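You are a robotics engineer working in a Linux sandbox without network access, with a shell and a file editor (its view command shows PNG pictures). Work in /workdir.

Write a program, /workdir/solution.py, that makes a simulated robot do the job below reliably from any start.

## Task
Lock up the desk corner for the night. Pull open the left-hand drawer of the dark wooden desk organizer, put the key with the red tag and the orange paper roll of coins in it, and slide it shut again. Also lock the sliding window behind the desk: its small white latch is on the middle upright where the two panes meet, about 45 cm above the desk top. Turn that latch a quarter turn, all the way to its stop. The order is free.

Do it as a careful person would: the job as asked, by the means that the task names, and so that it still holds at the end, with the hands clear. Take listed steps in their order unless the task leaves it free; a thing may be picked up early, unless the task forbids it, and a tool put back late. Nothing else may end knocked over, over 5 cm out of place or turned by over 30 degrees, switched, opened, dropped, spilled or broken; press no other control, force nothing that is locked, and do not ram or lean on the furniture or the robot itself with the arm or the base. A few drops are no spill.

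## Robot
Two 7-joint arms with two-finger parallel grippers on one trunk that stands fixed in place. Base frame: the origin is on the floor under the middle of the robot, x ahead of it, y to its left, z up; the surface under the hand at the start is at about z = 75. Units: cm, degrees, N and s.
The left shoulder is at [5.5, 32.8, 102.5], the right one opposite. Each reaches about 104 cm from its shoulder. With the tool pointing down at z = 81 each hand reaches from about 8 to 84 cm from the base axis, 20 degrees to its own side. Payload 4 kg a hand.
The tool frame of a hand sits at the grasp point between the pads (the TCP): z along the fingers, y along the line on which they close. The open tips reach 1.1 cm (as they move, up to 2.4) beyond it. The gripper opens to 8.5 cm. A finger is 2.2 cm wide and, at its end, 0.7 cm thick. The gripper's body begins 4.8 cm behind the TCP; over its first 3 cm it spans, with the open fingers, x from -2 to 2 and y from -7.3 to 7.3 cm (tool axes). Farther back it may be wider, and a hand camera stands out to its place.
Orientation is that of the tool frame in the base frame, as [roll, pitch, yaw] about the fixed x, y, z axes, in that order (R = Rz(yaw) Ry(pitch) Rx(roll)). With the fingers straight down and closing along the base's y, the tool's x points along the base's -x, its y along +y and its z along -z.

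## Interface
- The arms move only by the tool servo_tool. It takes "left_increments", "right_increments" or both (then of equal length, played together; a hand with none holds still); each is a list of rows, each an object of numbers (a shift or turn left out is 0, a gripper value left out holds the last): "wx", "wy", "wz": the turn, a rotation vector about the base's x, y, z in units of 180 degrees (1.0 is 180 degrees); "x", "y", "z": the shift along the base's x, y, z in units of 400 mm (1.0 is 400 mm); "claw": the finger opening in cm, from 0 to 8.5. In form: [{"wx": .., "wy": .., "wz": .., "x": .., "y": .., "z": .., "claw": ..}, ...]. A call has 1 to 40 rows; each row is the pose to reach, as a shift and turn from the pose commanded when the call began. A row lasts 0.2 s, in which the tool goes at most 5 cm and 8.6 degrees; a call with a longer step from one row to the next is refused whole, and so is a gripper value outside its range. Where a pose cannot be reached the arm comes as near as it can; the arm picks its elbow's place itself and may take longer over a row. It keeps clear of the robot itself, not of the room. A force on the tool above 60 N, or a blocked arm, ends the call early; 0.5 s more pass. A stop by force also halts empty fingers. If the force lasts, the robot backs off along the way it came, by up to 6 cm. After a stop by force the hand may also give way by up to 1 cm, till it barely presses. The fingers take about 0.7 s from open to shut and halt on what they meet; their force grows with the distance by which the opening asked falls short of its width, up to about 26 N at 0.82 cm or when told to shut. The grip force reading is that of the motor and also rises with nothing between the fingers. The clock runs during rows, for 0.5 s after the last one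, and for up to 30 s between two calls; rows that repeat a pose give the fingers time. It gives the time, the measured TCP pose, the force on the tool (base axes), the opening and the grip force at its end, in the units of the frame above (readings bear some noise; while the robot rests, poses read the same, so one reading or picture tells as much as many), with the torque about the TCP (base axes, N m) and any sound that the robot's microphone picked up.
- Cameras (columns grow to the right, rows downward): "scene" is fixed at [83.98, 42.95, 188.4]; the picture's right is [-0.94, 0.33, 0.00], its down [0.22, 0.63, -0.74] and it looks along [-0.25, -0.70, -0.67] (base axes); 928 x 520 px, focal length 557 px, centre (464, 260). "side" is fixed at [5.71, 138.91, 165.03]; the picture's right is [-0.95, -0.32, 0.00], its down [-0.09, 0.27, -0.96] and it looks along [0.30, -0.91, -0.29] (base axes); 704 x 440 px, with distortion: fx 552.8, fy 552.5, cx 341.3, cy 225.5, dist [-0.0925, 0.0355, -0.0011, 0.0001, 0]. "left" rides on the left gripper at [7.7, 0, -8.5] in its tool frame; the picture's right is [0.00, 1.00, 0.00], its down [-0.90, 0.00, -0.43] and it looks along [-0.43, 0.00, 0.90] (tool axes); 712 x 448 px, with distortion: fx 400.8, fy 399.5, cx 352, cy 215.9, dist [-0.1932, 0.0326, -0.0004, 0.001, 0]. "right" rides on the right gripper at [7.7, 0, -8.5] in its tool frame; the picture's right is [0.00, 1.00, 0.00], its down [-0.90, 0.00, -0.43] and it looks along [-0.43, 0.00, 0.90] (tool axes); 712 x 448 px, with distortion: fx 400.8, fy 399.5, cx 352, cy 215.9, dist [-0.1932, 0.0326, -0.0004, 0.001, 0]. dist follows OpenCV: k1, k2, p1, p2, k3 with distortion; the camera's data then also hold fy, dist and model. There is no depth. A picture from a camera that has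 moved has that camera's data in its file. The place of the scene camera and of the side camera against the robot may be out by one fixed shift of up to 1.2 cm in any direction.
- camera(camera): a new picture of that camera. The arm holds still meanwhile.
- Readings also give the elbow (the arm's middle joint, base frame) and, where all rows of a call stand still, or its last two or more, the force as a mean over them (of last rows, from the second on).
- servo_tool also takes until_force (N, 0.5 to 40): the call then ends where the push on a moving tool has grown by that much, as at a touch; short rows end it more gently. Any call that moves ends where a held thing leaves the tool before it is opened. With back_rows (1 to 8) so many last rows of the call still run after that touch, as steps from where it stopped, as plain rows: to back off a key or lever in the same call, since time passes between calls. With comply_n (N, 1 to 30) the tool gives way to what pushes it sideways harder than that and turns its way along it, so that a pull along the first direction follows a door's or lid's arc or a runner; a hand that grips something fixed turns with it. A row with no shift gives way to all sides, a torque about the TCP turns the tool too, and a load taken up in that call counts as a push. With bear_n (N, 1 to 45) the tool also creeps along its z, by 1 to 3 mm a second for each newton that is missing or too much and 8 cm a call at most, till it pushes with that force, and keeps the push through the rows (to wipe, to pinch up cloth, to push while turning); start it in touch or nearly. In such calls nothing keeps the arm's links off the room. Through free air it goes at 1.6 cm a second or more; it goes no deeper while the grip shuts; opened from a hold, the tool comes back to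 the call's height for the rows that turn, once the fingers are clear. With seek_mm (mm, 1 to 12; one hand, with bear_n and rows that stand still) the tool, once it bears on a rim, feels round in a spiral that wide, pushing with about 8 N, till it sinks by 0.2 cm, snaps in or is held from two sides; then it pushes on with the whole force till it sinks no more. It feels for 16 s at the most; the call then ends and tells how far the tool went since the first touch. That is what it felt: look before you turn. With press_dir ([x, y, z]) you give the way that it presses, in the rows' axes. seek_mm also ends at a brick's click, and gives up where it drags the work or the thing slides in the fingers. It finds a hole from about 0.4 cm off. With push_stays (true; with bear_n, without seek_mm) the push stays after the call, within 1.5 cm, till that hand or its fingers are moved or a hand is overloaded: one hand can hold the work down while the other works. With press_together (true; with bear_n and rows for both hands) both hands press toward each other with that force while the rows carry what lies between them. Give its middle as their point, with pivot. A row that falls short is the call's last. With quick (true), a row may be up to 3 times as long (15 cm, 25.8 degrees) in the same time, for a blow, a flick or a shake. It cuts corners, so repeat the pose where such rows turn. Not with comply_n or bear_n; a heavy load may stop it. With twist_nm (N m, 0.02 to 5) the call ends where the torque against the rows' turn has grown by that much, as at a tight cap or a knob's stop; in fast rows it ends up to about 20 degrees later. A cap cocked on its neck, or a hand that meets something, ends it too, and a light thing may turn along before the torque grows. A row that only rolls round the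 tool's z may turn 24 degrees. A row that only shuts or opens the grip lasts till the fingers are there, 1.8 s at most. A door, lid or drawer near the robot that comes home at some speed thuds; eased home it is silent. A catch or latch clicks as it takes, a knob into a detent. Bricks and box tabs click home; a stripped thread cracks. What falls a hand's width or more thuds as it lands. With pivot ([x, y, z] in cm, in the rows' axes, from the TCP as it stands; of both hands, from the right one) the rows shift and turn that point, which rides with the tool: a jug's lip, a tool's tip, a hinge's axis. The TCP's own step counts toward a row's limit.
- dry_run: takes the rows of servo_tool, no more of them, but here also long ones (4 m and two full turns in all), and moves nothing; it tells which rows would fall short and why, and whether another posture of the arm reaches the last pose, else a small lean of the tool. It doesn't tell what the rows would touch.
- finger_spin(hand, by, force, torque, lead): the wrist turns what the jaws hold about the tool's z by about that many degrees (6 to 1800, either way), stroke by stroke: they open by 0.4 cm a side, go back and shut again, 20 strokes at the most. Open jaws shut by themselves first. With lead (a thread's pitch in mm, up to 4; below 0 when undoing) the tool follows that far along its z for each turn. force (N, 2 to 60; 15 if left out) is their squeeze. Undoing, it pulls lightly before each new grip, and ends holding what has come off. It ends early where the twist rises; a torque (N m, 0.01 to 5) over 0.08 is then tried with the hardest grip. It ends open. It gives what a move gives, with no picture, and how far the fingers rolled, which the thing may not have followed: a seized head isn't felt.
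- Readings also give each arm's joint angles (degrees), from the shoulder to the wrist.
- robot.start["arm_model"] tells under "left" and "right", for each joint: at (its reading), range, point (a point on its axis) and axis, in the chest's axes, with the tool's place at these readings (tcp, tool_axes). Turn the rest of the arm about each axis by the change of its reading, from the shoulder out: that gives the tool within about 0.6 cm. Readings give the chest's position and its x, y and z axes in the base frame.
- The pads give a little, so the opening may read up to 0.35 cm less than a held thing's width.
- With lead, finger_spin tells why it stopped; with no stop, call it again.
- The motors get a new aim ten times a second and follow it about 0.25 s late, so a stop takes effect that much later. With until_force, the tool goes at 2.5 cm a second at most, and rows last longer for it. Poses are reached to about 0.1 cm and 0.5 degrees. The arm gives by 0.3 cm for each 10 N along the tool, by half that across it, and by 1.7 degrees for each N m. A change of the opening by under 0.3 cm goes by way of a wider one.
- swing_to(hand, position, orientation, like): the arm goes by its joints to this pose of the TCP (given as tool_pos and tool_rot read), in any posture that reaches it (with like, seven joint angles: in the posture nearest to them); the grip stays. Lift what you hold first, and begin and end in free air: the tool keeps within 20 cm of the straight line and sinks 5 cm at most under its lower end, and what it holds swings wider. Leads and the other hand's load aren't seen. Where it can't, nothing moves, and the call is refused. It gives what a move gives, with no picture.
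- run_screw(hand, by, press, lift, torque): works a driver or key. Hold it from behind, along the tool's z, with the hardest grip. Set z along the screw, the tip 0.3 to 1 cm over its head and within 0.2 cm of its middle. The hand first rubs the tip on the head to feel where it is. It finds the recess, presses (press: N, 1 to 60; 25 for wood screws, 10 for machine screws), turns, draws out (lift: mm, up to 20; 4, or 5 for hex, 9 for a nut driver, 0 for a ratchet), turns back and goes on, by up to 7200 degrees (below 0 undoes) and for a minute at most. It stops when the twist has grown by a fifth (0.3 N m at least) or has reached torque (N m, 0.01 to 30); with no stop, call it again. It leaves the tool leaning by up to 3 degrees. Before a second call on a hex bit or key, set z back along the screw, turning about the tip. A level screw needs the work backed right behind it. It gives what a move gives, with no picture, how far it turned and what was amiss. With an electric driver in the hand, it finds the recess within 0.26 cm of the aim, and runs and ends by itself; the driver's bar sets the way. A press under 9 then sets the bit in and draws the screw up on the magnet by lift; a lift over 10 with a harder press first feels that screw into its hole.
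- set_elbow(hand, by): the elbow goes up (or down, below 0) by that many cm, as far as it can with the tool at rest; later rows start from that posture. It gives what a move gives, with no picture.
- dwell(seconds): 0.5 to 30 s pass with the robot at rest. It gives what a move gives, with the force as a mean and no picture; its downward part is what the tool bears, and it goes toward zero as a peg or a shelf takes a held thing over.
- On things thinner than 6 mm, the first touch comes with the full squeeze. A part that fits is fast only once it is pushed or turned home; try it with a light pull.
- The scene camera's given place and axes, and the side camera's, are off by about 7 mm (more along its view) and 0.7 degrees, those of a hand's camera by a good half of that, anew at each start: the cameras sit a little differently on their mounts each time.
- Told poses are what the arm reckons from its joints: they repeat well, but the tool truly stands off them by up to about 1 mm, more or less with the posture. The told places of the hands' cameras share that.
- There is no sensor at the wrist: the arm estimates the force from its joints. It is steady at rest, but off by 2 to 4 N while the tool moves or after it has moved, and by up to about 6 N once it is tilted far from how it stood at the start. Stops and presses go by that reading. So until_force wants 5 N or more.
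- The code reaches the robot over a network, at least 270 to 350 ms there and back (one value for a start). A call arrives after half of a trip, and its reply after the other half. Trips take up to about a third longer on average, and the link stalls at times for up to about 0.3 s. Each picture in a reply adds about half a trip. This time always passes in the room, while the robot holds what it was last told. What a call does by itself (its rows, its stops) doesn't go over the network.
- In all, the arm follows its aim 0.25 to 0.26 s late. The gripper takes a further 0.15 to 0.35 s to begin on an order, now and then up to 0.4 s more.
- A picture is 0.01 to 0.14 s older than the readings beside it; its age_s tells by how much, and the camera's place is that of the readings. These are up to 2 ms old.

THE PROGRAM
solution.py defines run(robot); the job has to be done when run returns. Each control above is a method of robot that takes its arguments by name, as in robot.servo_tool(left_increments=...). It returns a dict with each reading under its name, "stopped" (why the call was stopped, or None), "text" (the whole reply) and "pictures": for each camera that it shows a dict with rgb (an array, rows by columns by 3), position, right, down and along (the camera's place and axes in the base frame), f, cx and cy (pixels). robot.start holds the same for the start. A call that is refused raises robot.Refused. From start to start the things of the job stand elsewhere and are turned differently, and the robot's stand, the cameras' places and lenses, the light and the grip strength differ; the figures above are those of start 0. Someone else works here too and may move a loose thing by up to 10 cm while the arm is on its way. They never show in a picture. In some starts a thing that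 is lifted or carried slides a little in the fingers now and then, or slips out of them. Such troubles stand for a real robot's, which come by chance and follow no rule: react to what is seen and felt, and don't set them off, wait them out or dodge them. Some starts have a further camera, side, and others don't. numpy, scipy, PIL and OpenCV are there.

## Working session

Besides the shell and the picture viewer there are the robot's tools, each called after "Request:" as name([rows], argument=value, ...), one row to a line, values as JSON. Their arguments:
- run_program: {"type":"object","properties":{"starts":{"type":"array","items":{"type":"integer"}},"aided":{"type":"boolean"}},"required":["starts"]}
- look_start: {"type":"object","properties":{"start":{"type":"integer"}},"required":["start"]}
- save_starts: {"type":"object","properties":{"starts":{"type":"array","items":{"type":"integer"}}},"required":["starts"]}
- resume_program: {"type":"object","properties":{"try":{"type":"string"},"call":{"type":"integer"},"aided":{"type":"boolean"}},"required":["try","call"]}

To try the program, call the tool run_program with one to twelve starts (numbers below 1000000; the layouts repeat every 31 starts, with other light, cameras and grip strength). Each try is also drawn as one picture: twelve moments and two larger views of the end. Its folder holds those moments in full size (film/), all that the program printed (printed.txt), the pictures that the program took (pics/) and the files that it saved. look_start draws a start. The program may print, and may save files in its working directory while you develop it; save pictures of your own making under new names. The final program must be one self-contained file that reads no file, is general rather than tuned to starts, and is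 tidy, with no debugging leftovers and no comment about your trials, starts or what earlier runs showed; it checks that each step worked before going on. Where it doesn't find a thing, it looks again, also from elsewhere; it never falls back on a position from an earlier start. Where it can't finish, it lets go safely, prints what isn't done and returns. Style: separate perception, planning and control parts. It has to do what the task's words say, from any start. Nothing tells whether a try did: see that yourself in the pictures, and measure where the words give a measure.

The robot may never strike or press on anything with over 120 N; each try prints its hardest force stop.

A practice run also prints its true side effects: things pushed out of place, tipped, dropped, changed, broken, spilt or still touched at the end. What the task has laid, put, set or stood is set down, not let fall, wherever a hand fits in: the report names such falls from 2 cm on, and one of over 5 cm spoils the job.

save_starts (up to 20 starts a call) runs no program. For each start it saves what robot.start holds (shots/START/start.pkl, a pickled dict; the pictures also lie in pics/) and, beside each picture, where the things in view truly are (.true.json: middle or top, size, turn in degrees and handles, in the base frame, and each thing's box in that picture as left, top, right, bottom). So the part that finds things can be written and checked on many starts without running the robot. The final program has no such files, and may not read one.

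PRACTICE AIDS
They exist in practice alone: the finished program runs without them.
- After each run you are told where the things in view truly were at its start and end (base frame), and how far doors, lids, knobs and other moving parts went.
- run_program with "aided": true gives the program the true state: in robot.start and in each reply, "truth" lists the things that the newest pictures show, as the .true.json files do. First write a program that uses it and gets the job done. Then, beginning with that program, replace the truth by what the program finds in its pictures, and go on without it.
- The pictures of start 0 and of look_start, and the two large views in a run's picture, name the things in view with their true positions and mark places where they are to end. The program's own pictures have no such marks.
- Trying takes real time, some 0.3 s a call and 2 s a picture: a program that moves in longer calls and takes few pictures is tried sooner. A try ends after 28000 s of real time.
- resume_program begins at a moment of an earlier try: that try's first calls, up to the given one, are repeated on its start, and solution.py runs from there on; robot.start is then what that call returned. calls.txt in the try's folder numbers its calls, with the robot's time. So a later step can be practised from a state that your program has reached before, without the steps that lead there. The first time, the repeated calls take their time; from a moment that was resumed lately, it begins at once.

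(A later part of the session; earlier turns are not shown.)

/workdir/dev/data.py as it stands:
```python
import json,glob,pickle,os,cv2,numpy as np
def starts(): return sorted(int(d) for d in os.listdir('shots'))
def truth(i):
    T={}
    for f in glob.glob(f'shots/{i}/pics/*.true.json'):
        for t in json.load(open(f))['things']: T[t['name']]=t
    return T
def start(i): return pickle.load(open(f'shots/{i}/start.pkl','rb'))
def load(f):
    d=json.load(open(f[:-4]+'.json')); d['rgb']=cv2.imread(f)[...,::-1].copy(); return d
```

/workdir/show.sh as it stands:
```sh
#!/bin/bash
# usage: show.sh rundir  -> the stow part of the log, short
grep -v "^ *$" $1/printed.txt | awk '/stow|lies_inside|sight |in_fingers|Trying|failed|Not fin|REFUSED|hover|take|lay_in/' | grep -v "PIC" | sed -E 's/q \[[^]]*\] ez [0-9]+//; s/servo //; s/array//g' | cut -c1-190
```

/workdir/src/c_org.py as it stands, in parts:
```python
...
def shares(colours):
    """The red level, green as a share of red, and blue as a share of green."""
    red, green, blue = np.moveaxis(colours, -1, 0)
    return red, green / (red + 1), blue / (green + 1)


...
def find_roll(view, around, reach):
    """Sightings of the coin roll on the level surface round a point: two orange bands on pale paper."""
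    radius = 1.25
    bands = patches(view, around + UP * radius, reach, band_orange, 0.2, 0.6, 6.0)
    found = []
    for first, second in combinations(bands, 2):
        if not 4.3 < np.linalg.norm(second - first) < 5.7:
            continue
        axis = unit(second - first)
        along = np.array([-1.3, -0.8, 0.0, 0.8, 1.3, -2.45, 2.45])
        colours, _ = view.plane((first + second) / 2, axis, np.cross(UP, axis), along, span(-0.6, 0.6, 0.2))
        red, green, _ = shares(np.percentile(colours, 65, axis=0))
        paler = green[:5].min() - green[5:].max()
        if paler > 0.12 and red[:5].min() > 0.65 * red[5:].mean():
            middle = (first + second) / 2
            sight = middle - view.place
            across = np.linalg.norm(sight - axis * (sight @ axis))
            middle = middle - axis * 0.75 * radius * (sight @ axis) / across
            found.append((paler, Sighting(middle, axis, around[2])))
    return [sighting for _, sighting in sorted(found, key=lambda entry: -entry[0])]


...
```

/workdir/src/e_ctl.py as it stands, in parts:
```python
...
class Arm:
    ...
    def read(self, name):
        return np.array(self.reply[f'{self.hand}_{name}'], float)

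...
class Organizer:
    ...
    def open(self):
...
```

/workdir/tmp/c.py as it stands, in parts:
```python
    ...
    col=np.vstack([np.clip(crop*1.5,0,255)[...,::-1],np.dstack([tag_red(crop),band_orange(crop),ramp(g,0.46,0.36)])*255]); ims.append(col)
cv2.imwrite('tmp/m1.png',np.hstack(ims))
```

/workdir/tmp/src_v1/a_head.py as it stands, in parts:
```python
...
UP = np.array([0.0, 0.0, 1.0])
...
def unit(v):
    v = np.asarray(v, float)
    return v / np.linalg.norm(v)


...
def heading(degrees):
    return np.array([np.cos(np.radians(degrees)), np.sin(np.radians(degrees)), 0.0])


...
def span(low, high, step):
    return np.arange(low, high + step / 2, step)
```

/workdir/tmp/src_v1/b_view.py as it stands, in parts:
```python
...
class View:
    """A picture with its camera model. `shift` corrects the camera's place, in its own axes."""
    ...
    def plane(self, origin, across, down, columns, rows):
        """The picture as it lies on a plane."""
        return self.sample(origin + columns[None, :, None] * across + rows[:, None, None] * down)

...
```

```bash
cd /workdir && ./show.sh runs/017_start2; echo; ./show.sh runs/017_start5; grep -h "touch_front\|shut/feel\|find_knob" runs/017_start*/printed.txt | cut -c1-150
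```

```text
18 stow/lies_inside/go t51 r [  2.86  -0.34 102.9 ] w 8.48 F [0.7, 0.9, 1.0]  
    sight the roll of coins (([ 9.99, -3.87, 85.25]), 56.94) | true (([10.1 , -4.18, 85.2 ]), 58.0, 22)
    sight the key (([-9.96, -7.32, 84.4 ]), 2.0) | true (([-9.4 , -7.46, 84.4 ]), 2.0, 0)
20 stow/hover/go t54 r [ 9.92 -3.8  91.61] w 8.48 F [-1.0, 0.7, 0.7]  
    sight the roll of coins (([ 9.86, -3.99, 85.25]), 57.23) | true (([10.1 , -4.18, 85.2 ]), 58.0, 22)
    sight the key None | true (([-9.4 , -7.46, 84.4 ]), 2.0, 0)
22 stow/take/go t58 r [ 9.82 -3.9  89.8 ] w 4.05 F [-1.1, 0.9, -0.1]  
23 stow/take/feel t63 r [ 9.91 -4.01 86.24] w 4.05 F [-1.7, 0.7, 2.2]  stopped in row 21 (right hand): TOUCH
24 stow/take t64 r [ 9.84 -3.95 86.77] w 4.05 F [-0.8, 1.0, 0.3]  
25 stow/take/grip t65 r [ 9.89 -4.01 86.75] w 2.32 F [-0.1, 0.7, 0.6]  
    in_fingers 0.22865395655690154 | true (([-0.19, -0.  ,  1.55]), 22)
27 stow/lay_in/trace t69 r [ 6.46 -3.95 87.18] w 2.32 F [-0.1, 0.9, -2.0]  
    in_fingers None | true (([-0.15, -0.02,  1.58]), 22)
29 stow/lay_in/trace t73 r [ 6.44  4.08 82.91] w 2.32 F [-1.1, 0.4, -2.3]  
30 stow/lay_in/feel t76 r [ 6.36  3.88 82.98] w 2.32 F [-0.2, 0.6, -1.8]  
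31 stow/lay_in/feel t79 r [ 6.41  3.75 82.49] w 2.32 F [1.3, -0.2, -2.2]  
32 stow/lay_in/feel t83 r [ 6.49  3.79 79.36] w 2.32 F [-0.9, 0.1, -2.6]  stopped in row 15 (right hand): TOUCH
33 stow/lay_in/grip t85 r [ 6.43  3.74 79.38] w 3.65 F [1.0, -0.3, -0.1]  
34 stow/lay_in/go t88 r [ 6.44  3.75 93.21] w 3.65 F [-0.2, 0.0, -1.1]  
35 stow/lies_inside/go t89 r [  2.93  -0.32 102.87] w 8.53 F [0.5, 0.9, -1.0]  
    sight the roll of coins None | true (([ 6.48,  3.52, 77.8 ]), 90.0, 22)
    sight the key (([-9.94, -7.28, 84.4 ]), 2.0) | true (([-9.4 , -7.46, 84.4 ]), 2.0, 0)
37 stow/lies_inside/go t92 r [  2.95  -2.98 101.17] w 8.53 F [0.1, 0.9, 0.1]  
    sight the roll of coins None | true (([ 6.48,  3.52, 77.8 ]), 90.0, 22)
    sight the key (([-10.  ,  -7.36,  84.4 ]), 2.0) | true (([-9.4 , -7.46, 84.4 ]), 2.0, 0)
39 stow/lies_inside/go t94 r [-0.05  0.61 95.47] w 8.53 F [0.2, 1.0, 0.6]  
    sight the roll of coins None | true (([ 6.48,  3.52, 77.8 ]), 90.0, 22)
    sight the key (([-12.67,   9.84,  77.  ]), 180.0) | true (([-9.4 , -7.46, 84.4 ]), 2.0, 0)
41 stow/lies_inside/go t96 r [ 13.03  -4.64 101.56] w 8.53 F [0.1, 2.6, 0.6]  
    sight the roll of coins None | true (([ 6.48,  3.52, 77.8 ]), 90.0, 22)
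    sight the key (([-10.  ,  -7.41,  84.4 ]), 3.0) | true (([-9.4 , -7.46, 84.4 ]), 2.0, 0)
43 stow/lies_inside/go t100 r [ -7.32  -1.05 101.06] w 8.53 F [0.2, 0.7, 0.6]  
    sight the roll of coins (([ 6.45,  3.79, 77.85]), 90.92) | true (([ 6.48,  3.52, 77.8 ]), 90.0, 22)
    sight the key (([-10.02,  -7.24,  84.4 ]), 2.0) | true (([-9.4 , -7.46, 84.4 ]), 2.0, 0)
45 stow/lies_inside/go t102 r [  2.92  -0.43 102.9 ] w 8.53 F [-0.8, 2.1, 1.1]  
    sight the roll of coins None | true (([ 6.48,  3.52, 77.8 ]), 90.0, 22)
    sight the key (([-10. ,  -7.3,  84.4]), 2.0) | true (([-9.4 , -7.46, 84.4 ]), 2.0, 0)
47 stow/hover/go t106 r [-9.42 -7.35 91.56] w 8.53 F [0.1, 0.8, -0.8]  
    sight the roll of coins None | true (([ 6.48,  3.52, 77.8 ]), 90.0, 22)
    sight the key (([-10.11,  -7.54,  84.4 ]), 2.0) | true (([-9.4 , -7.46, 84.4 ]), 2.0, 0)
49 stow/take/go t109 r [-9.27 -7.7  89.79] w 4.43 F [-0.7, 1.9, -1.0]  
50 stow/take/feel t114 r [-9.3  -7.6  86.44] w 4.4 F [-0.2, 2.9, 1.2]  stopped in row 20 (right hand): TOUCH
51 stow/take t115 r [-9.27 -7.66 86.64] w 4.43 F [-0.2, 1.0, -0.9]  
52 stow/take/grip t116 r [-9.28 -7.64 86.74] w 2.73 F [-1.3, 1.5, -1.2]  
    in_fingers 0.052325877530858864 | true (([-0.78, -0.04,  2.21]), 0)
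54 stow/lay_in/trace t120 r [-5.76 -3.98 87.25] w 2.73 F [0.1, 0.7, 0.0]  
    in_fingers 0.06275348589175302 | true (([-0.76,  0.01,  2.22]), 1)
56 stow/lay_in/trace t124 r [-5.67  3.96 82.83] w 2.67 F [0.3, 1.4, -1.1]  
57 stow/lay_in/feel t127 r [-5.97  3.48 82.91] w 2.67 F [0.2, -0.1, -0.6]  
58 stow/lay_in/feel t130 r [-6.46  2.3  82.62] w 2.67 F [-0.4, -0.7, -1.0]  
59 stow/lay_in/feel t134 r [-6.71  2.47 79.39] w 2.65 F [0.0, 0.0, 1.4]  stopped in row 17 (right hand): TOUCH
60 stow/lay_in/grip t136 r [-6.64  2.46 79.38] w 4.05 F [0.2, 0.8, 0.5]  
61 stow/lay_in/go t139 r [-6.53  2.4  93.24] w 4.05 F [-0.4, 0.0, -0.8]  
62 stow/lies_inside/go t145 r [  1.29  -0.33 102.91] w 8.53 F [-0.2, 1.2, -0.4]  
    sight the roll of coins None | true (([ 6.48,  3.52, 77.8 ]), 90.0, 22)
    sight the key (([-6.62,  2.54, 77.  ]), -91.0) | true (([-6.56,  2.98, 77.  ]), -90.0, 0)

18 stow/lies_inside/go t49 r [  2.85  -0.44 102.81] w 8.52 F [1.2, -0.8, -0.7]  
    sight the roll of coins (([ 8.58, -7.1 , 85.25]), -5.93) | true (([ 8.87, -7.23, 85.2 ]), 174.0, 22)
    sight the key (([-10.16,  -7.5 ,  84.4 ]), 2.0) | true (([-9.18, -7.69, 84.4 ]), 1.0, 0)
20 stow/hover/go t53 r [ 8.45 -7.24 91.53] w 8.52 F [0.6, 0.0, -0.5]  
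    sight the roll of coins (([ 8.56, -7.19, 85.25]), -5.75) | true (([ 8.87, -7.23, 85.2 ]), 174.0, 22)
    sight the key (([15.24, 14.53, 77.  ]), -176.0) | true (([-9.18, -7.69, 84.4 ]), 1.0, 0)
22 stow/take/go t56 r [ 8.43 -7.2  89.84] w 3.99 F [-0.2, -0.5, 1.1]  
23 stow/take/feel t61 r [ 8.44 -7.34 86.27] w 3.99 F [-0.6, -0.1, 0.9]  stopped in row 21 (right hand): TOUCH
24 stow/take t62 r [ 8.38 -7.27 86.68] w 3.99 F [-0.4, -0.6, -1.0]  
25 stow/take/grip t64 r [ 8.4  -7.28 86.68] w 2.28 F [0.1, -0.7, -0.9]  
    in_fingers None | true (([-0.31,  0.07,  1.48]), 23)
27 stow/lay_in/trace t66 r [ 2.81 -4.07 87.22] w 2.28 F [1.5, -0.8, -2.1]  
    in_fingers None | true (([-0.32, -0.02,  1.52]), 23)
29 stow/lay_in/trace t70 r [ 3.03  3.98 82.93] w 2.28 F [1.8, 0.3, -2.0]  
30 stow/lay_in/feel t73 r [ 2.94  3.76 82.93] w 2.28 F [0.9, -0.2, -0.8]  
31 stow/lay_in/feel t77 r [ 2.97  3.65 82.62] w 2.28 F [1.9, -0.8, -0.6]  
32 stow/lay_in/feel t81 r [ 2.9   3.67 79.34] w 2.28 F [1.2, -0.3, -2.0]  stopped in row 17 (right hand): TOUCH
33 stow/lay_in/grip t82 r [ 2.95  3.65 79.35] w 3.63 F [1.3, -0.7, -0.3]  
34 stow/lay_in/go t85 r [ 2.97  3.67 93.23] w 3.63 F [0.7, -0.7, -0.3]  
35 stow/lies_inside/go t87 r [  2.98  -0.46 102.81] w 8.52 F [0.7, 0.9, 0.2]  
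    sight the roll of coins None | true (([ 2.97,  3.48, 77.8 ]), -90.0, 22)
    sight the key (([-10.12,  -7.5 ,  84.4 ]), 2.0) | true (([-9.18, -7.69, 84.4 ]), 1.0, 0)
37 stow/lies_inside/go t89 r [  2.85  -2.99 101.22] w 8.52 F [0.4, 0.3, 0.9]  
    sight the roll of coins None | true (([ 2.97,  3.48, 77.8 ]), -90.0, 22)
    sight the key (([-10.07,  -7.48,  84.4 ]), 2.0) | true (([-9.18, -7.69, 84.4 ]), 1.0, 0)
39 stow/lies_inside/go t91 r [-0.11  0.54 95.49] w 8.52 F [0.3, -0.2, -0.2]  
    sight the roll of coins None | true (([ 2.97,  3.48, 77.8 ]), -90.0, 22)
    sight the key (([-13.91,   9.92,  77.  ]), 116.0) | true (([-9.18, -7.69, 84.4 ]), 1.0, 0)
41 stow/lies_inside/go t93 r [ 12.89  -4.8  101.52] w 8.52 F [1.3, -0.3, 0.3]  
    sight the roll of coins None | true (([ 2.97,  3.48, 77.8 ]), -90.0, 22)
    sight the key (([-10.2 ,  -7.39,  84.4 ]), 2.0) | true (([-9.18, -7.69, 84.4 ]), 1.0, 0)
43 stow/lies_inside/go t96 r [ -6.1   -0.95 100.9 ] w 8.52 F [1.2, -0.5, -0.2]  
    sight the roll of coins None | true (([ 2.97,  3.48, 77.8 ]), -90.0, 22)
    sight the key (([-10.  ,  -7.52,  84.4 ]), 2.0) | true (([-9.18, -7.69, 84.4 ]), 1.0, 0)
45 stow/lies_inside/go t99 r [  8.06   9.47 110.26] w 8.52 F [-0.2, -1.1, 1.4]  
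    sight the roll of coins None | true (([ 2.97,  3.48, 77.8 ]), -90.0, 22)
    sight the key (([-10.25,  -7.34,  84.4 ]), 2.0) | true (([-9.18, -7.69, 84.4 ]), 1.0, 0)
A step failed: the roll of coins is not to be seen.
48 stow/lies_inside/go t102 r [  2.91  -0.47 102.84] w 8.52 F [1.1, -0.3, 0.5]  
    sight the roll of coins None | true (([ 2.97,  3.48, 77.8 ]), -90.0, 22)
    sight the key (([-10.13,  -7.48,  84.4 ]), 2.0) | true (([-9.18, -7.69, 84.4 ]), 1.0, 0)
50 stow/lies_inside/go t104 r [  2.88  -2.9  101.21] w 8.52 F [0.1, -0.7, 1.3]  
    sight the roll of coins None | true (([ 2.97,  3.48, 77.8 ]), -90.0, 22)
    sight the key (([-10.06,  -7.47,  84.4 ]), 2.0) | true (([-9.18, -7.69, 84.4 ]), 1.0, 0)
52 stow/lies_inside/go t106 r [-0.01  0.52 95.56] w 8.52 F [1.0, -0.8, 0.3]  
    sight the roll of coins None | true (([ 2.97,  3.48, 77.8 ]), -90.0, 22)
    sight the key (([-13.32,   9.91,  77.  ]), 179.0) | true (([-9.18, -7.69, 84.4 ]), 1.0, 0)
54 stow/lies_inside/go t108 r [ 12.87  -4.8  101.45] w 8.52 F [0.3, 0.7, -0.8]  
    sight the roll of coins None | true (([ 2.97,  3.48, 77.8 ]), -90.0, 22)
    sight the key (([-10.2 ,  -7.45,  84.4 ]), 2.0) | true (([-9.18, -7.69, 84.4 ]), 1.0, 0)
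56 stow/lies_inside/go t111 r [ -6.18  -1.02 100.91] w 8.52 F [0.3, 0.0, 0.7]  
    sight the roll of coins None | true (([ 2.97,  3.48, 77.8 ]), -90.0, 22)
    sight the key (([-10.01,  -7.52,  84.4 ]), 2.0) | true (([-9.18, -7.69, 84.4 ]), 1.0, 0)
58 stow/lies_inside/go t114 r [  8.1    9.53 110.25] w 8.52 F [0.6, -0.3, 0.2]  
    sight the roll of coins None | true (([ 2.97,  3.48, 77.8 ]), -90.0, 22)
    sight the key (([-10.27,  -7.39,  84.4 ]), 2.0) | true (([-9.18, -7.69, 84.4 ]), 1.0, 0)
A step failed: the roll of coins is not to be seen.
61 stow/lies_inside/go t117 r [  2.87  -0.49 102.89] w 8.52 F [1.3, 0.4, 1.2]  
    sight the roll of coins None | true (([ 2.97,  3.48, 77.8 ]), -90.0, 22)
    sight the key (([-10.11,  -7.47,  84.4 ]), 2.0) | true (([-9.18, -7.69, 84.4 ]), 1.0, 0)
63 stow/hover/go t121 r [-9.69 -7.37 91.57] w 8.52 F [-1.6, 0.1, 0.2]  
    sight the roll of coins None | true (([ 2.97,  3.48, 77.8 ]), -90.0, 22)
    sight the key (([-9.94, -7.56, 84.4 ]), 2.0) | true (([-9.18, -7.69, 84.4 ]), 1.0, 0)
65 stow/take/go t124 r [-9.54 -7.39 89.75] w 4.44 F [-0.5, 0.7, 0.5]  
66 stow/take/feel t129 r [-9.55 -7.48 86.41] w 4.41 F [-0.1, 1.1, 1.3]  stopped in row 20 (right hand): TOUCH
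67 stow/take t130 r [-9.51 -7.51 86.69] w 4.41 F [0.1, 0.6, 0.1]  
68 stow/take/grip t132 r [-9.53 -7.49 86.65] w 2.73 F [0.7, -0.2, 0.7]  
    in_fingers 0.06675792411411828 | true (([-0.67,  0.03,  2.15]), 0)
70 stow/lay_in/trace t134 r [-6.02 -4.03 87.18] w 2.73 F [-0.2, -0.9, -0.6]  
    in_fingers 0.15312860103344259 | true (([-0.58, -0.01,  2.21]), 0)
72 stow/lay_in/trace t138 r [-5.83  4.04 82.86] w 2.73 F [1.1, 0.4, 0.9]  
73 stow/lay_in/feel t141 r [-6.11  3.58 82.87] w 2.73 F [-0.4, 0.4, -0.8]  
74 stow/lay_in/feel t144 r [-6.45  2.24 82.58] w 2.73 F [-0.8, -0.1, 1.2]  
75 stow/lay_in/feel t149 r [-6.68  2.27 79.27] w 2.73 F [0.0, 0.0, 2.0]  stopped in row 17 (right hand): TOUCH
76 stow/lay_in/grip t150 r [-6.68  2.27 79.27] w 3.99 F [0.4, 0.1, 1.1]  
77 stow/lay_in/go t153 r [-6.51  2.31 93.19] w 3.99 F [1.1, -0.1, 0.4]  
78 stow/lies_inside/go t159 r [  1.33  -0.43 102.93] w 8.52 F [-0.1, 0.2, -0.2]  
    sight the roll of coins None | true (([ 2.97,  3.48, 77.8 ]), -90.0, 22)
    sight the key (([-6.73,  1.91, 77.  ]), -92.0) | true (([-6.6,  2.3, 77. ]), -92.0, 0)
Not finished: the roll of coins is not in the drawer (the roll of coins is not to be seen).
    find_knob (array([ 0.04,  0.4 , 78.9 ]), -0.39)
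    find_knob (array([-0.06,  0.4 , 78.9 ]), -0.39)
10 servo open/touch_front/feel t34 r [-0.12  0.81 80.28] w 3.0 F [-1.6, 2.1, -0.4] q [-128  -68 -117   69  -44   60  135] ez 118 stopped in row 16 (ri
    find_knob (array([-0.07,  0.35, 78.9 ]), -0.39)
67 servo shut/feel t158 r [-0.08  1.81 80.32] w 3.05 F [-2.1, 1.5, 0.6] q [-129  -64 -124   70  -36   57  130] ez 120 
68 servo shut/feel t162 r [-0.13  0.81 80.3 ] w 3.05 F [-5.5, 5.5, 1.2] q [-130  -65 -124   69  -36   57  131] ez 120 
    find_knob (array([-0.02,  0.32, 78.9 ]), -0.39)
    find_knob (array([-0.18,  0.29, 78.9 ]), 0.61)
    find_knob (array([-0.08,  0.29, 78.9 ]), 0.61)
10 servo open/touch_front/feel t34 r [-0.18  0.81 80.36] w 3.03 F [0.1, 0.1, 0.5] q [-126  -63 -119   81  -44   53  142] ez 121 stopped in row 16 (rig
    find_knob (array([-0.01,  0.28, 78.9 ]), 0.61)
83 servo shut/feel t172 r [-0.06  1.81 80.28] w 3.0 F [-0.5, 1.0, 0.3] q [-126  -61 -122   82  -40   51  138] ez 122 
84 servo shut/feel t176 r [-0.07  0.82 80.3 ] w 3.0 F [-5.5, 5.1, 1.4] q [-127  -61 -122   82  -40   51  139] ez 122  heard: thud
    find_knob (array([-0.07,  0.27, 78.9 ]), 0.61)
    find_knob (array([-0.08,  0.61, 78.9 ]), 0.72)
    find_knob (array([-0.02,  0.54, 78.9 ]), 0.72)
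10 servo open/touch_front/feel t31 r [-0.38  0.88 80.23] w 3.05 F [-1.5, 3.2, -0.4] q [-49  34 -23 128  65  39  62] ez 138 stopped in row 15 (right ha
    find_knob (array([-0.  ,  0.53, 78.9 ]), 0.72)
59 servo shut/feel t140 r [-0.3   1.89 80.26] w 2.97 F [-0.2, 3.0, -0.9] q [-60  39 -42 129  72  51  53] ez 135 
60 servo shut/feel t144 r [-0.37  0.87 80.29] w 2.97 F [-0.9, 4.7, -0.6] q [-61  39 -41 128  72  50  55] ez 135 stopped in row 18 (right hand): TOUCH
    find_knob (array([ 0.04,  0.52, 78.9 ]), 0.72)
    find_knob (array([-0.02,  0.22, 78.9 ]), -0.39)
    find_knob (array([-0.02,  0.29, 78.9 ]), -0.39)
10 servo open/touch_front/feel t33 r [-0.08  0.79 80.24] w 3.01 F [-1.6, 1.4, 0.3] q [-126  -63 -118   82  -44   53  141] ez 121 stopped in row 15 (ri
    find_knob (array([-0.07,  0.4 , 78.9 ]), -0.39)
61 servo shut/feel t140 r [-0.04  1.82 80.3 ] w 2.95 F [-1.2, 2.0, -0.4] q [-124  -64 -117   82  -44   54  140] ez 121 
62 servo shut/feel t145 r [-0.06  0.74 80.24] w 2.95 F [-5.6, 5.0, 0.4] q [-126  -63 -118   82  -45   53  142] ez 121  heard: thud
    find_knob (array([-0.02,  0.3 , 78.9 ]), -0.39)
```

```bash
cd /workdir && ls runs/017_start5 | head -50 | tr '\n' ' '; cat > dev/views.py <<'EOF'
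import sys,time,glob,pickle; sys.path.insert(0,'.'); sys.path.insert(0,'dev')
from data import *
for f in ('a_head','a2_dims','b_view','c_org','d_plan','e_ctl'): exec(open(f'src/{f}.py').read())
np.set_printoptions(precision=2,suppress=True,linewidth=200)
def ang(a,b): return np.degrees(np.arctan2(np.cross(a,b)[2],a@b))
def views(pattern='runs/*/view*.pkl'):
    for f in sorted(glob.glob(pattern)):
        d=pickle.load(open(f,'rb')); v=View.__new__(View); v.__dict__.update(d['view']); v.rgb=v.rgb.astype(np.float32); v.valid=v.valid.astype(np.float32)
        yield f,v,d
EOF
cat > tmp/v1.py <<'EOF'
exec(open('dev/views.py').read())
tiles=[]
for f,v,d in views():
    if not ({'spot','in_fingers'}&set(d['who'])): continue
    t=d['truth']['coin roll']; c=np.array(t['centre']); a=heading(t['yaw'])
    col,seen=v.plane(c,a,np.cross(UP,a),span(-6,6,.05),span(-3,3,.05))
    if seen[60,120] and (c[2]<80 or 'in_fingers' in d['who']) :
        im=(col*(0.3+0.7*seen[...,None])).astype(np.uint8)[...,::-1].copy(); cv2.putText(im,f[5:8]+f[14:15]+f[-7:-4],(2,12),0,.4,(255,255,255)); tiles.append(im)
print(len(tiles))
while len(tiles)%6: tiles.append(tiles[0]*0)
cv2.imwrite('tmp/m1.png',np.vstack([np.hstack(tiles[i:i+6]) for i in range(0,len(tiles),6)]))
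EOF
python3 tmp/v1.py
```

```text
calls.txt film film.png pics printed.txt solution.py view003.pkl view005.pkl view007.pkl view017.pkl view019.pkl view021.pkl view026.pkl view028.pkl view036.pkl view038.pkl view040.pkl view042.pkl view044.pkl view046.pkl view049.pkl view051.pkl view053.pkl view055.pkl view057.pkl view059.pkl view062.pkl view064.pkl view069.pkl view071.pkl view079.pkl view088.pkl view093.pkl view095.pkl view097.pkl view099.pkl view101.pkl view119.pkl 40
```

View /workdir/tmp/m1.png

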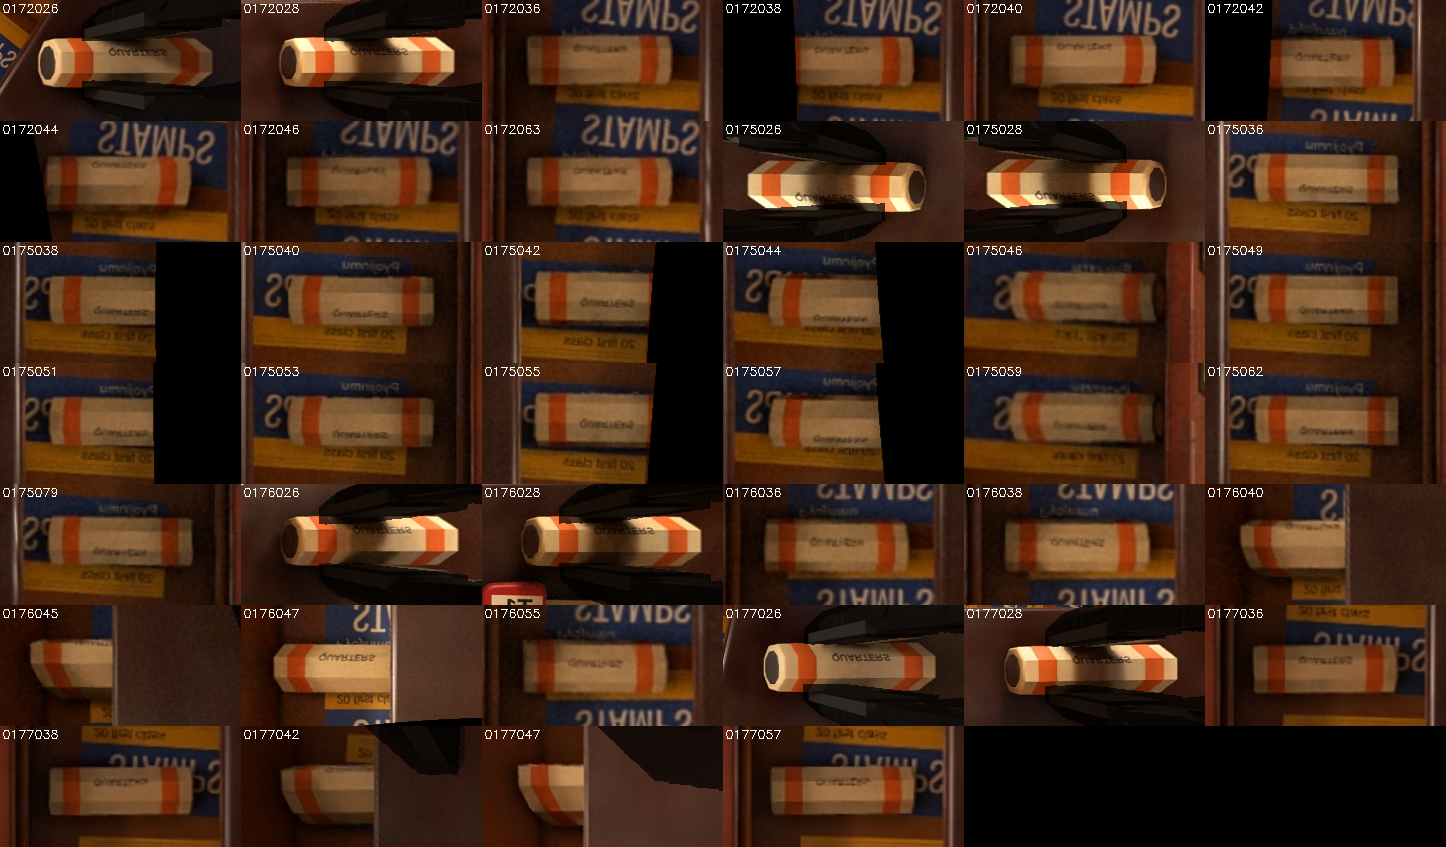

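```bash
cd /workdir && cat > tmp/v2.py <<'EOF'
exec(open('dev/views.py').read())
for f,v,d in views():
    if not ({'spot','in_fingers'}&set(d['who'])): continue
    t=d['truth']['coin roll']; c=np.array(t['centre']); a=heading(t['yaw'])
    s=v.place-c; tow=unit(s-a*(s@a))
    al=span(-4.4,4.4,.1)
    col,seen=v.plane(c+1.15*tow,a,np.cross(tow,a),al,span(-.3,.3,.1))
    if not seen.all(): continue
    r,g,b=shares(np.median(col,0))
    i1=np.argmin(np.where(np.abs(al+2.45)<.8,g,9)); i2=np.argmin(np.where(np.abs(al-2.45)<.8,g,9)); m=np.abs(al)<1.3
    # band edges
    def edges(i):
        th=(g[i]+np.median(g[m]))/2; lo=i; hi=i
        while lo>0 and g[lo]<th: lo-=1
        while hi<len(g)-1 and g[hi]<th: hi+=1
        return al[lo]+.05,al[hi]-.05
    e=np.array([*edges(i1),*edges(i2)])
    print(f[5:8],f[14],f[-7:-4],d['who'][-1][:4],round(c[2]),'band',np.array([r[i1],g[i1],b[i1]]),np.array([r[i2],g[i2],b[i2]]),'paper r',r[m].min().round(),'g',np.array([g[m].min(),g[m].max()]),'b',np.array([b[m].min(),b[m].max()]),e-e.mean())
EOF
python3 tmp/v2.py
```

```text
017 2 019 spot 85 band [178.44   0.38   0.28] [180.38   0.38   0.28] paper r 172.0 g [0.74 0.77] b [0.61 0.65] [-2.8 -2.   2.   2.8]
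017 2 021 spot 85 band [171.5    0.37   0.26] [173.48   0.37   0.26] paper r 167.0 g [0.75 0.76] b [0.62 0.66] [-2.77 -1.97  1.92  2.82]
017 2 026 in_f 85 band [156.26   0.37   0.28] [88.56  0.31  0.18] paper r 84.0 g [0.66 0.75] b [0.55 0.65] [-2.75 -1.95  1.95  2.75]
017 2 028 in_f 86 band [215.81   0.39   0.33] [203.84   0.4    0.35] paper r 74.0 g [0.57 0.78] b [0.44 0.66] [-2.77 -1.97  2.02  2.72]
017 2 036 spot 78 band [100.12   0.32   0.17] [133.88   0.33   0.13] paper r 138.0 g [0.68 0.71] b [0.56 0.61] [-2.8 -2.   2.   2.8]
017 2 040 spot 78 band [114.59   0.33   0.19] [151.39   0.34   0.17] paper r 157.0 g [0.7  0.72] b [0.6  0.64] [-2.77 -1.97  1.92  2.82]
017 2 046 spot 78 band [95.63  0.32  0.14] [128.65   0.32   0.11] paper r 129.0 g [0.68 0.7 ] b [0.57 0.6 ] [-2.8 -2.   2.   2.8]
017 2 063 spot 78 band [116.16   0.33   0.21] [145.38   0.33   0.16] paper r 152.0 g [0.69 0.72] b [0.59 0.64] [-2.8 -2.   2.   2.8]
017 5 019 spot 85 band [243.18   0.46   0.37] [222.31   0.4    0.31] paper r 207.0 g [0.77 0.83] b [0.62 0.68] [-2.85 -1.95  1.95  2.85]
017 5 021 spot 85 band [208.04   0.41   0.31] [220.16   0.4    0.3 ] paper r 190.0 g [0.77 0.8 ] b [0.63 0.67] [-2.77 -1.97  1.92  2.82]
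017 5 026 in_f 85 band [211.83   0.43   0.39] [213.05   0.41   0.33] paper r 71.0 g [0.59 0.81] b [0.39 0.69] [-2.72 -2.02  1.97  2.77]
017 5 028 in_f 86 band [210.24   0.42   0.35] [231.91   0.42   0.36] paper r 79.0 g [0.59 0.8 ] b [0.43 0.67] [-2.8 -2.   2.   2.8]
017 5 036 spot 78 band [154.16   0.34   0.17] [139.46   0.35   0.23] paper r 163.0 g [0.71 0.73] b [0.59 0.64] [-2.8 -2.   2.   2.8]
017 5 040 spot 78 band [134.76   0.35   0.15] [124.7    0.35   0.22] paper r 144.0 g [0.71 0.73] b [0.58 0.61] [-2.8 -2.   2.   2.8]
017 5 046 spot 78 band [130.94   0.37   0.18] [105.57   0.34   0.21] paper r 107.0 g [0.69 0.74] b [0.58 0.63] [-2.8 -2.   2.   2.8]
017 5 049 spot 78 band [143.48   0.35   0.15] [110.81   0.36   0.23] paper r 141.0 g [0.7  0.74] b [0.58 0.63] [-2.8 -2.   2.   2.8]
017 5 053 spot 78 band [141.94   0.34   0.12] [103.04   0.35   0.23] paper r 136.0 g [0.7  0.72] b [0.56 0.6 ] [-2.85 -1.95  1.95  2.85]
017 5 059 spot 78 band [129.7    0.35   0.14] [106.12   0.34   0.18] paper r 109.0 g [0.68 0.75] b [0.58 0.65] [-2.8 -2.   2.   2.8]
017 5 062 spot 78 band [150.41   0.35   0.15] [110.     0.35   0.17] paper r 146.0 g [0.69 0.73] b [0.58 0.62] [-2.8 -2.   2.   2.8]
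017 5 079 spot 78 band [131.88   0.34   0.14] [105.79   0.34   0.19] paper r 137.0 g [0.71 0.73] b [0.57 0.61] [-2.82 -2.02  1.97  2.87]
017 6 019 spot 85 band [194.17   0.36   0.21] [195.88   0.38   0.25] paper r 186.0 g [0.72 0.75] b [0.59 0.63] [-2.8 -2.   2.   2.8]
017 6 021 spot 85 band [161.82   0.35   0.21] [196.96   0.39   0.31] paper r 187.0 g [0.74 0.76] b [0.61 0.64] [-2.82 -1.92  1.97  2.77]
017 6 026 in_f 85 band [130.41   0.3    0.17] [226.78   0.41   0.4 ] paper r 79.0 g [0.58 0.79] b [0.38 0.67] [-2.82 -1.92  1.97  2.77]
017 6 028 in_f 86 band [162.45   0.37   0.29] [178.12   0.4    0.35] paper r 55.0 g [0.53 0.78] b [0.31 0.66] [-2.77 -1.97  2.02  2.72]
017 6 036 spot 78 band [121.19   0.32   0.17] [31.91  0.27  0.  ] paper r 117.0 g [0.7  0.74] b [0.54 0.62] [-3.65 -2.85  2.65  3.85]
017 6 038 spot 78 band [109.88   0.32   0.13] [30.11  0.22  0.04] paper r 128.0 g [0.7  0.74] b [0.58 0.63] [-3.65 -2.85  2.65  3.85]
017 6 040 spot 78 band [127.65   0.33   0.15] [53.86  0.5   0.66] paper r 161.0 g [0.7  0.73] b [0.58 0.61] [-3.22 -2.32  1.47  4.07]
017 6 045 in_f 78 band [93.55  0.31  0.1 ] [49.11  0.49  0.59] paper r 56.0 g [0.54 0.72] b [0.57 0.8 ] [-2.9 -2.1  0.6  4.4]
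017 6 047 in_f 78 band [164.82   0.34   0.24] [114.65   0.62   0.62] paper r 210.0 g [0.73 0.76] b [0.6  0.64] [-2.62 -1.82  2.17  2.27]
017 6 055 spot 78 band [111.14   0.32   0.11] [33.43  0.25  0.  ] paper r 135.0 g [0.7  0.74] b [0.56 0.61] [-3.65 -2.85  2.65  3.85]
017 7 019 spot 85 band [182.72   0.38   0.28] [181.13   0.37   0.29] paper r 150.0 g [0.74 0.76] b [0.64 0.71] [-2.77 -1.97  1.92  2.82]
017 7 021 spot 85 band [166.66   0.37   0.28] [167.43   0.37   0.26] paper r 165.0 g [0.74 0.76] b [0.65 0.66] [-2.75 -1.95  1.95  2.75]
017 7 026 in_f 85 band [161.98   0.37   0.29] [140.16   0.37   0.32] paper r 129.0 g [0.74 0.76] b [0.65 0.7 ] [-2.82 -1.92  1.97  2.77]
017 7 028 in_f 86 band [211.88   0.39   0.33] [184.99   0.4    0.36] paper r 66.0 g [0.56 0.78] b [0.39 0.72] [-2.8 -2.   2.   2.8]
017 7 036 spot 78 band [107.75   0.33   0.18] [136.09   0.34   0.16] paper r 133.0 g [0.68 0.71] b [0.57 0.6 ] [-2.85 -1.95  1.95  2.85]
017 7 038 spot 78 band [103.41   0.34   0.21] [131.84   0.34   0.18] paper r 105.0 g [0.68 0.73] b [0.58 0.67] [-2.8 -2.   2.   2.8]
017 7 042 spot 78 band [94.07  0.33  0.18] [46.31  0.55  0.68] paper r 79.0 g [0.69 0.71] b [0.6  0.72] [-3.  -2.1  1.1  4. ]
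017 7 057 spot 78 band [123.75   0.35   0.24] [153.17   0.34   0.17] paper r 145.0 g [0.69 0.73] b [0.6  0.66] [-2.85 -1.95  1.95  2.85]
```

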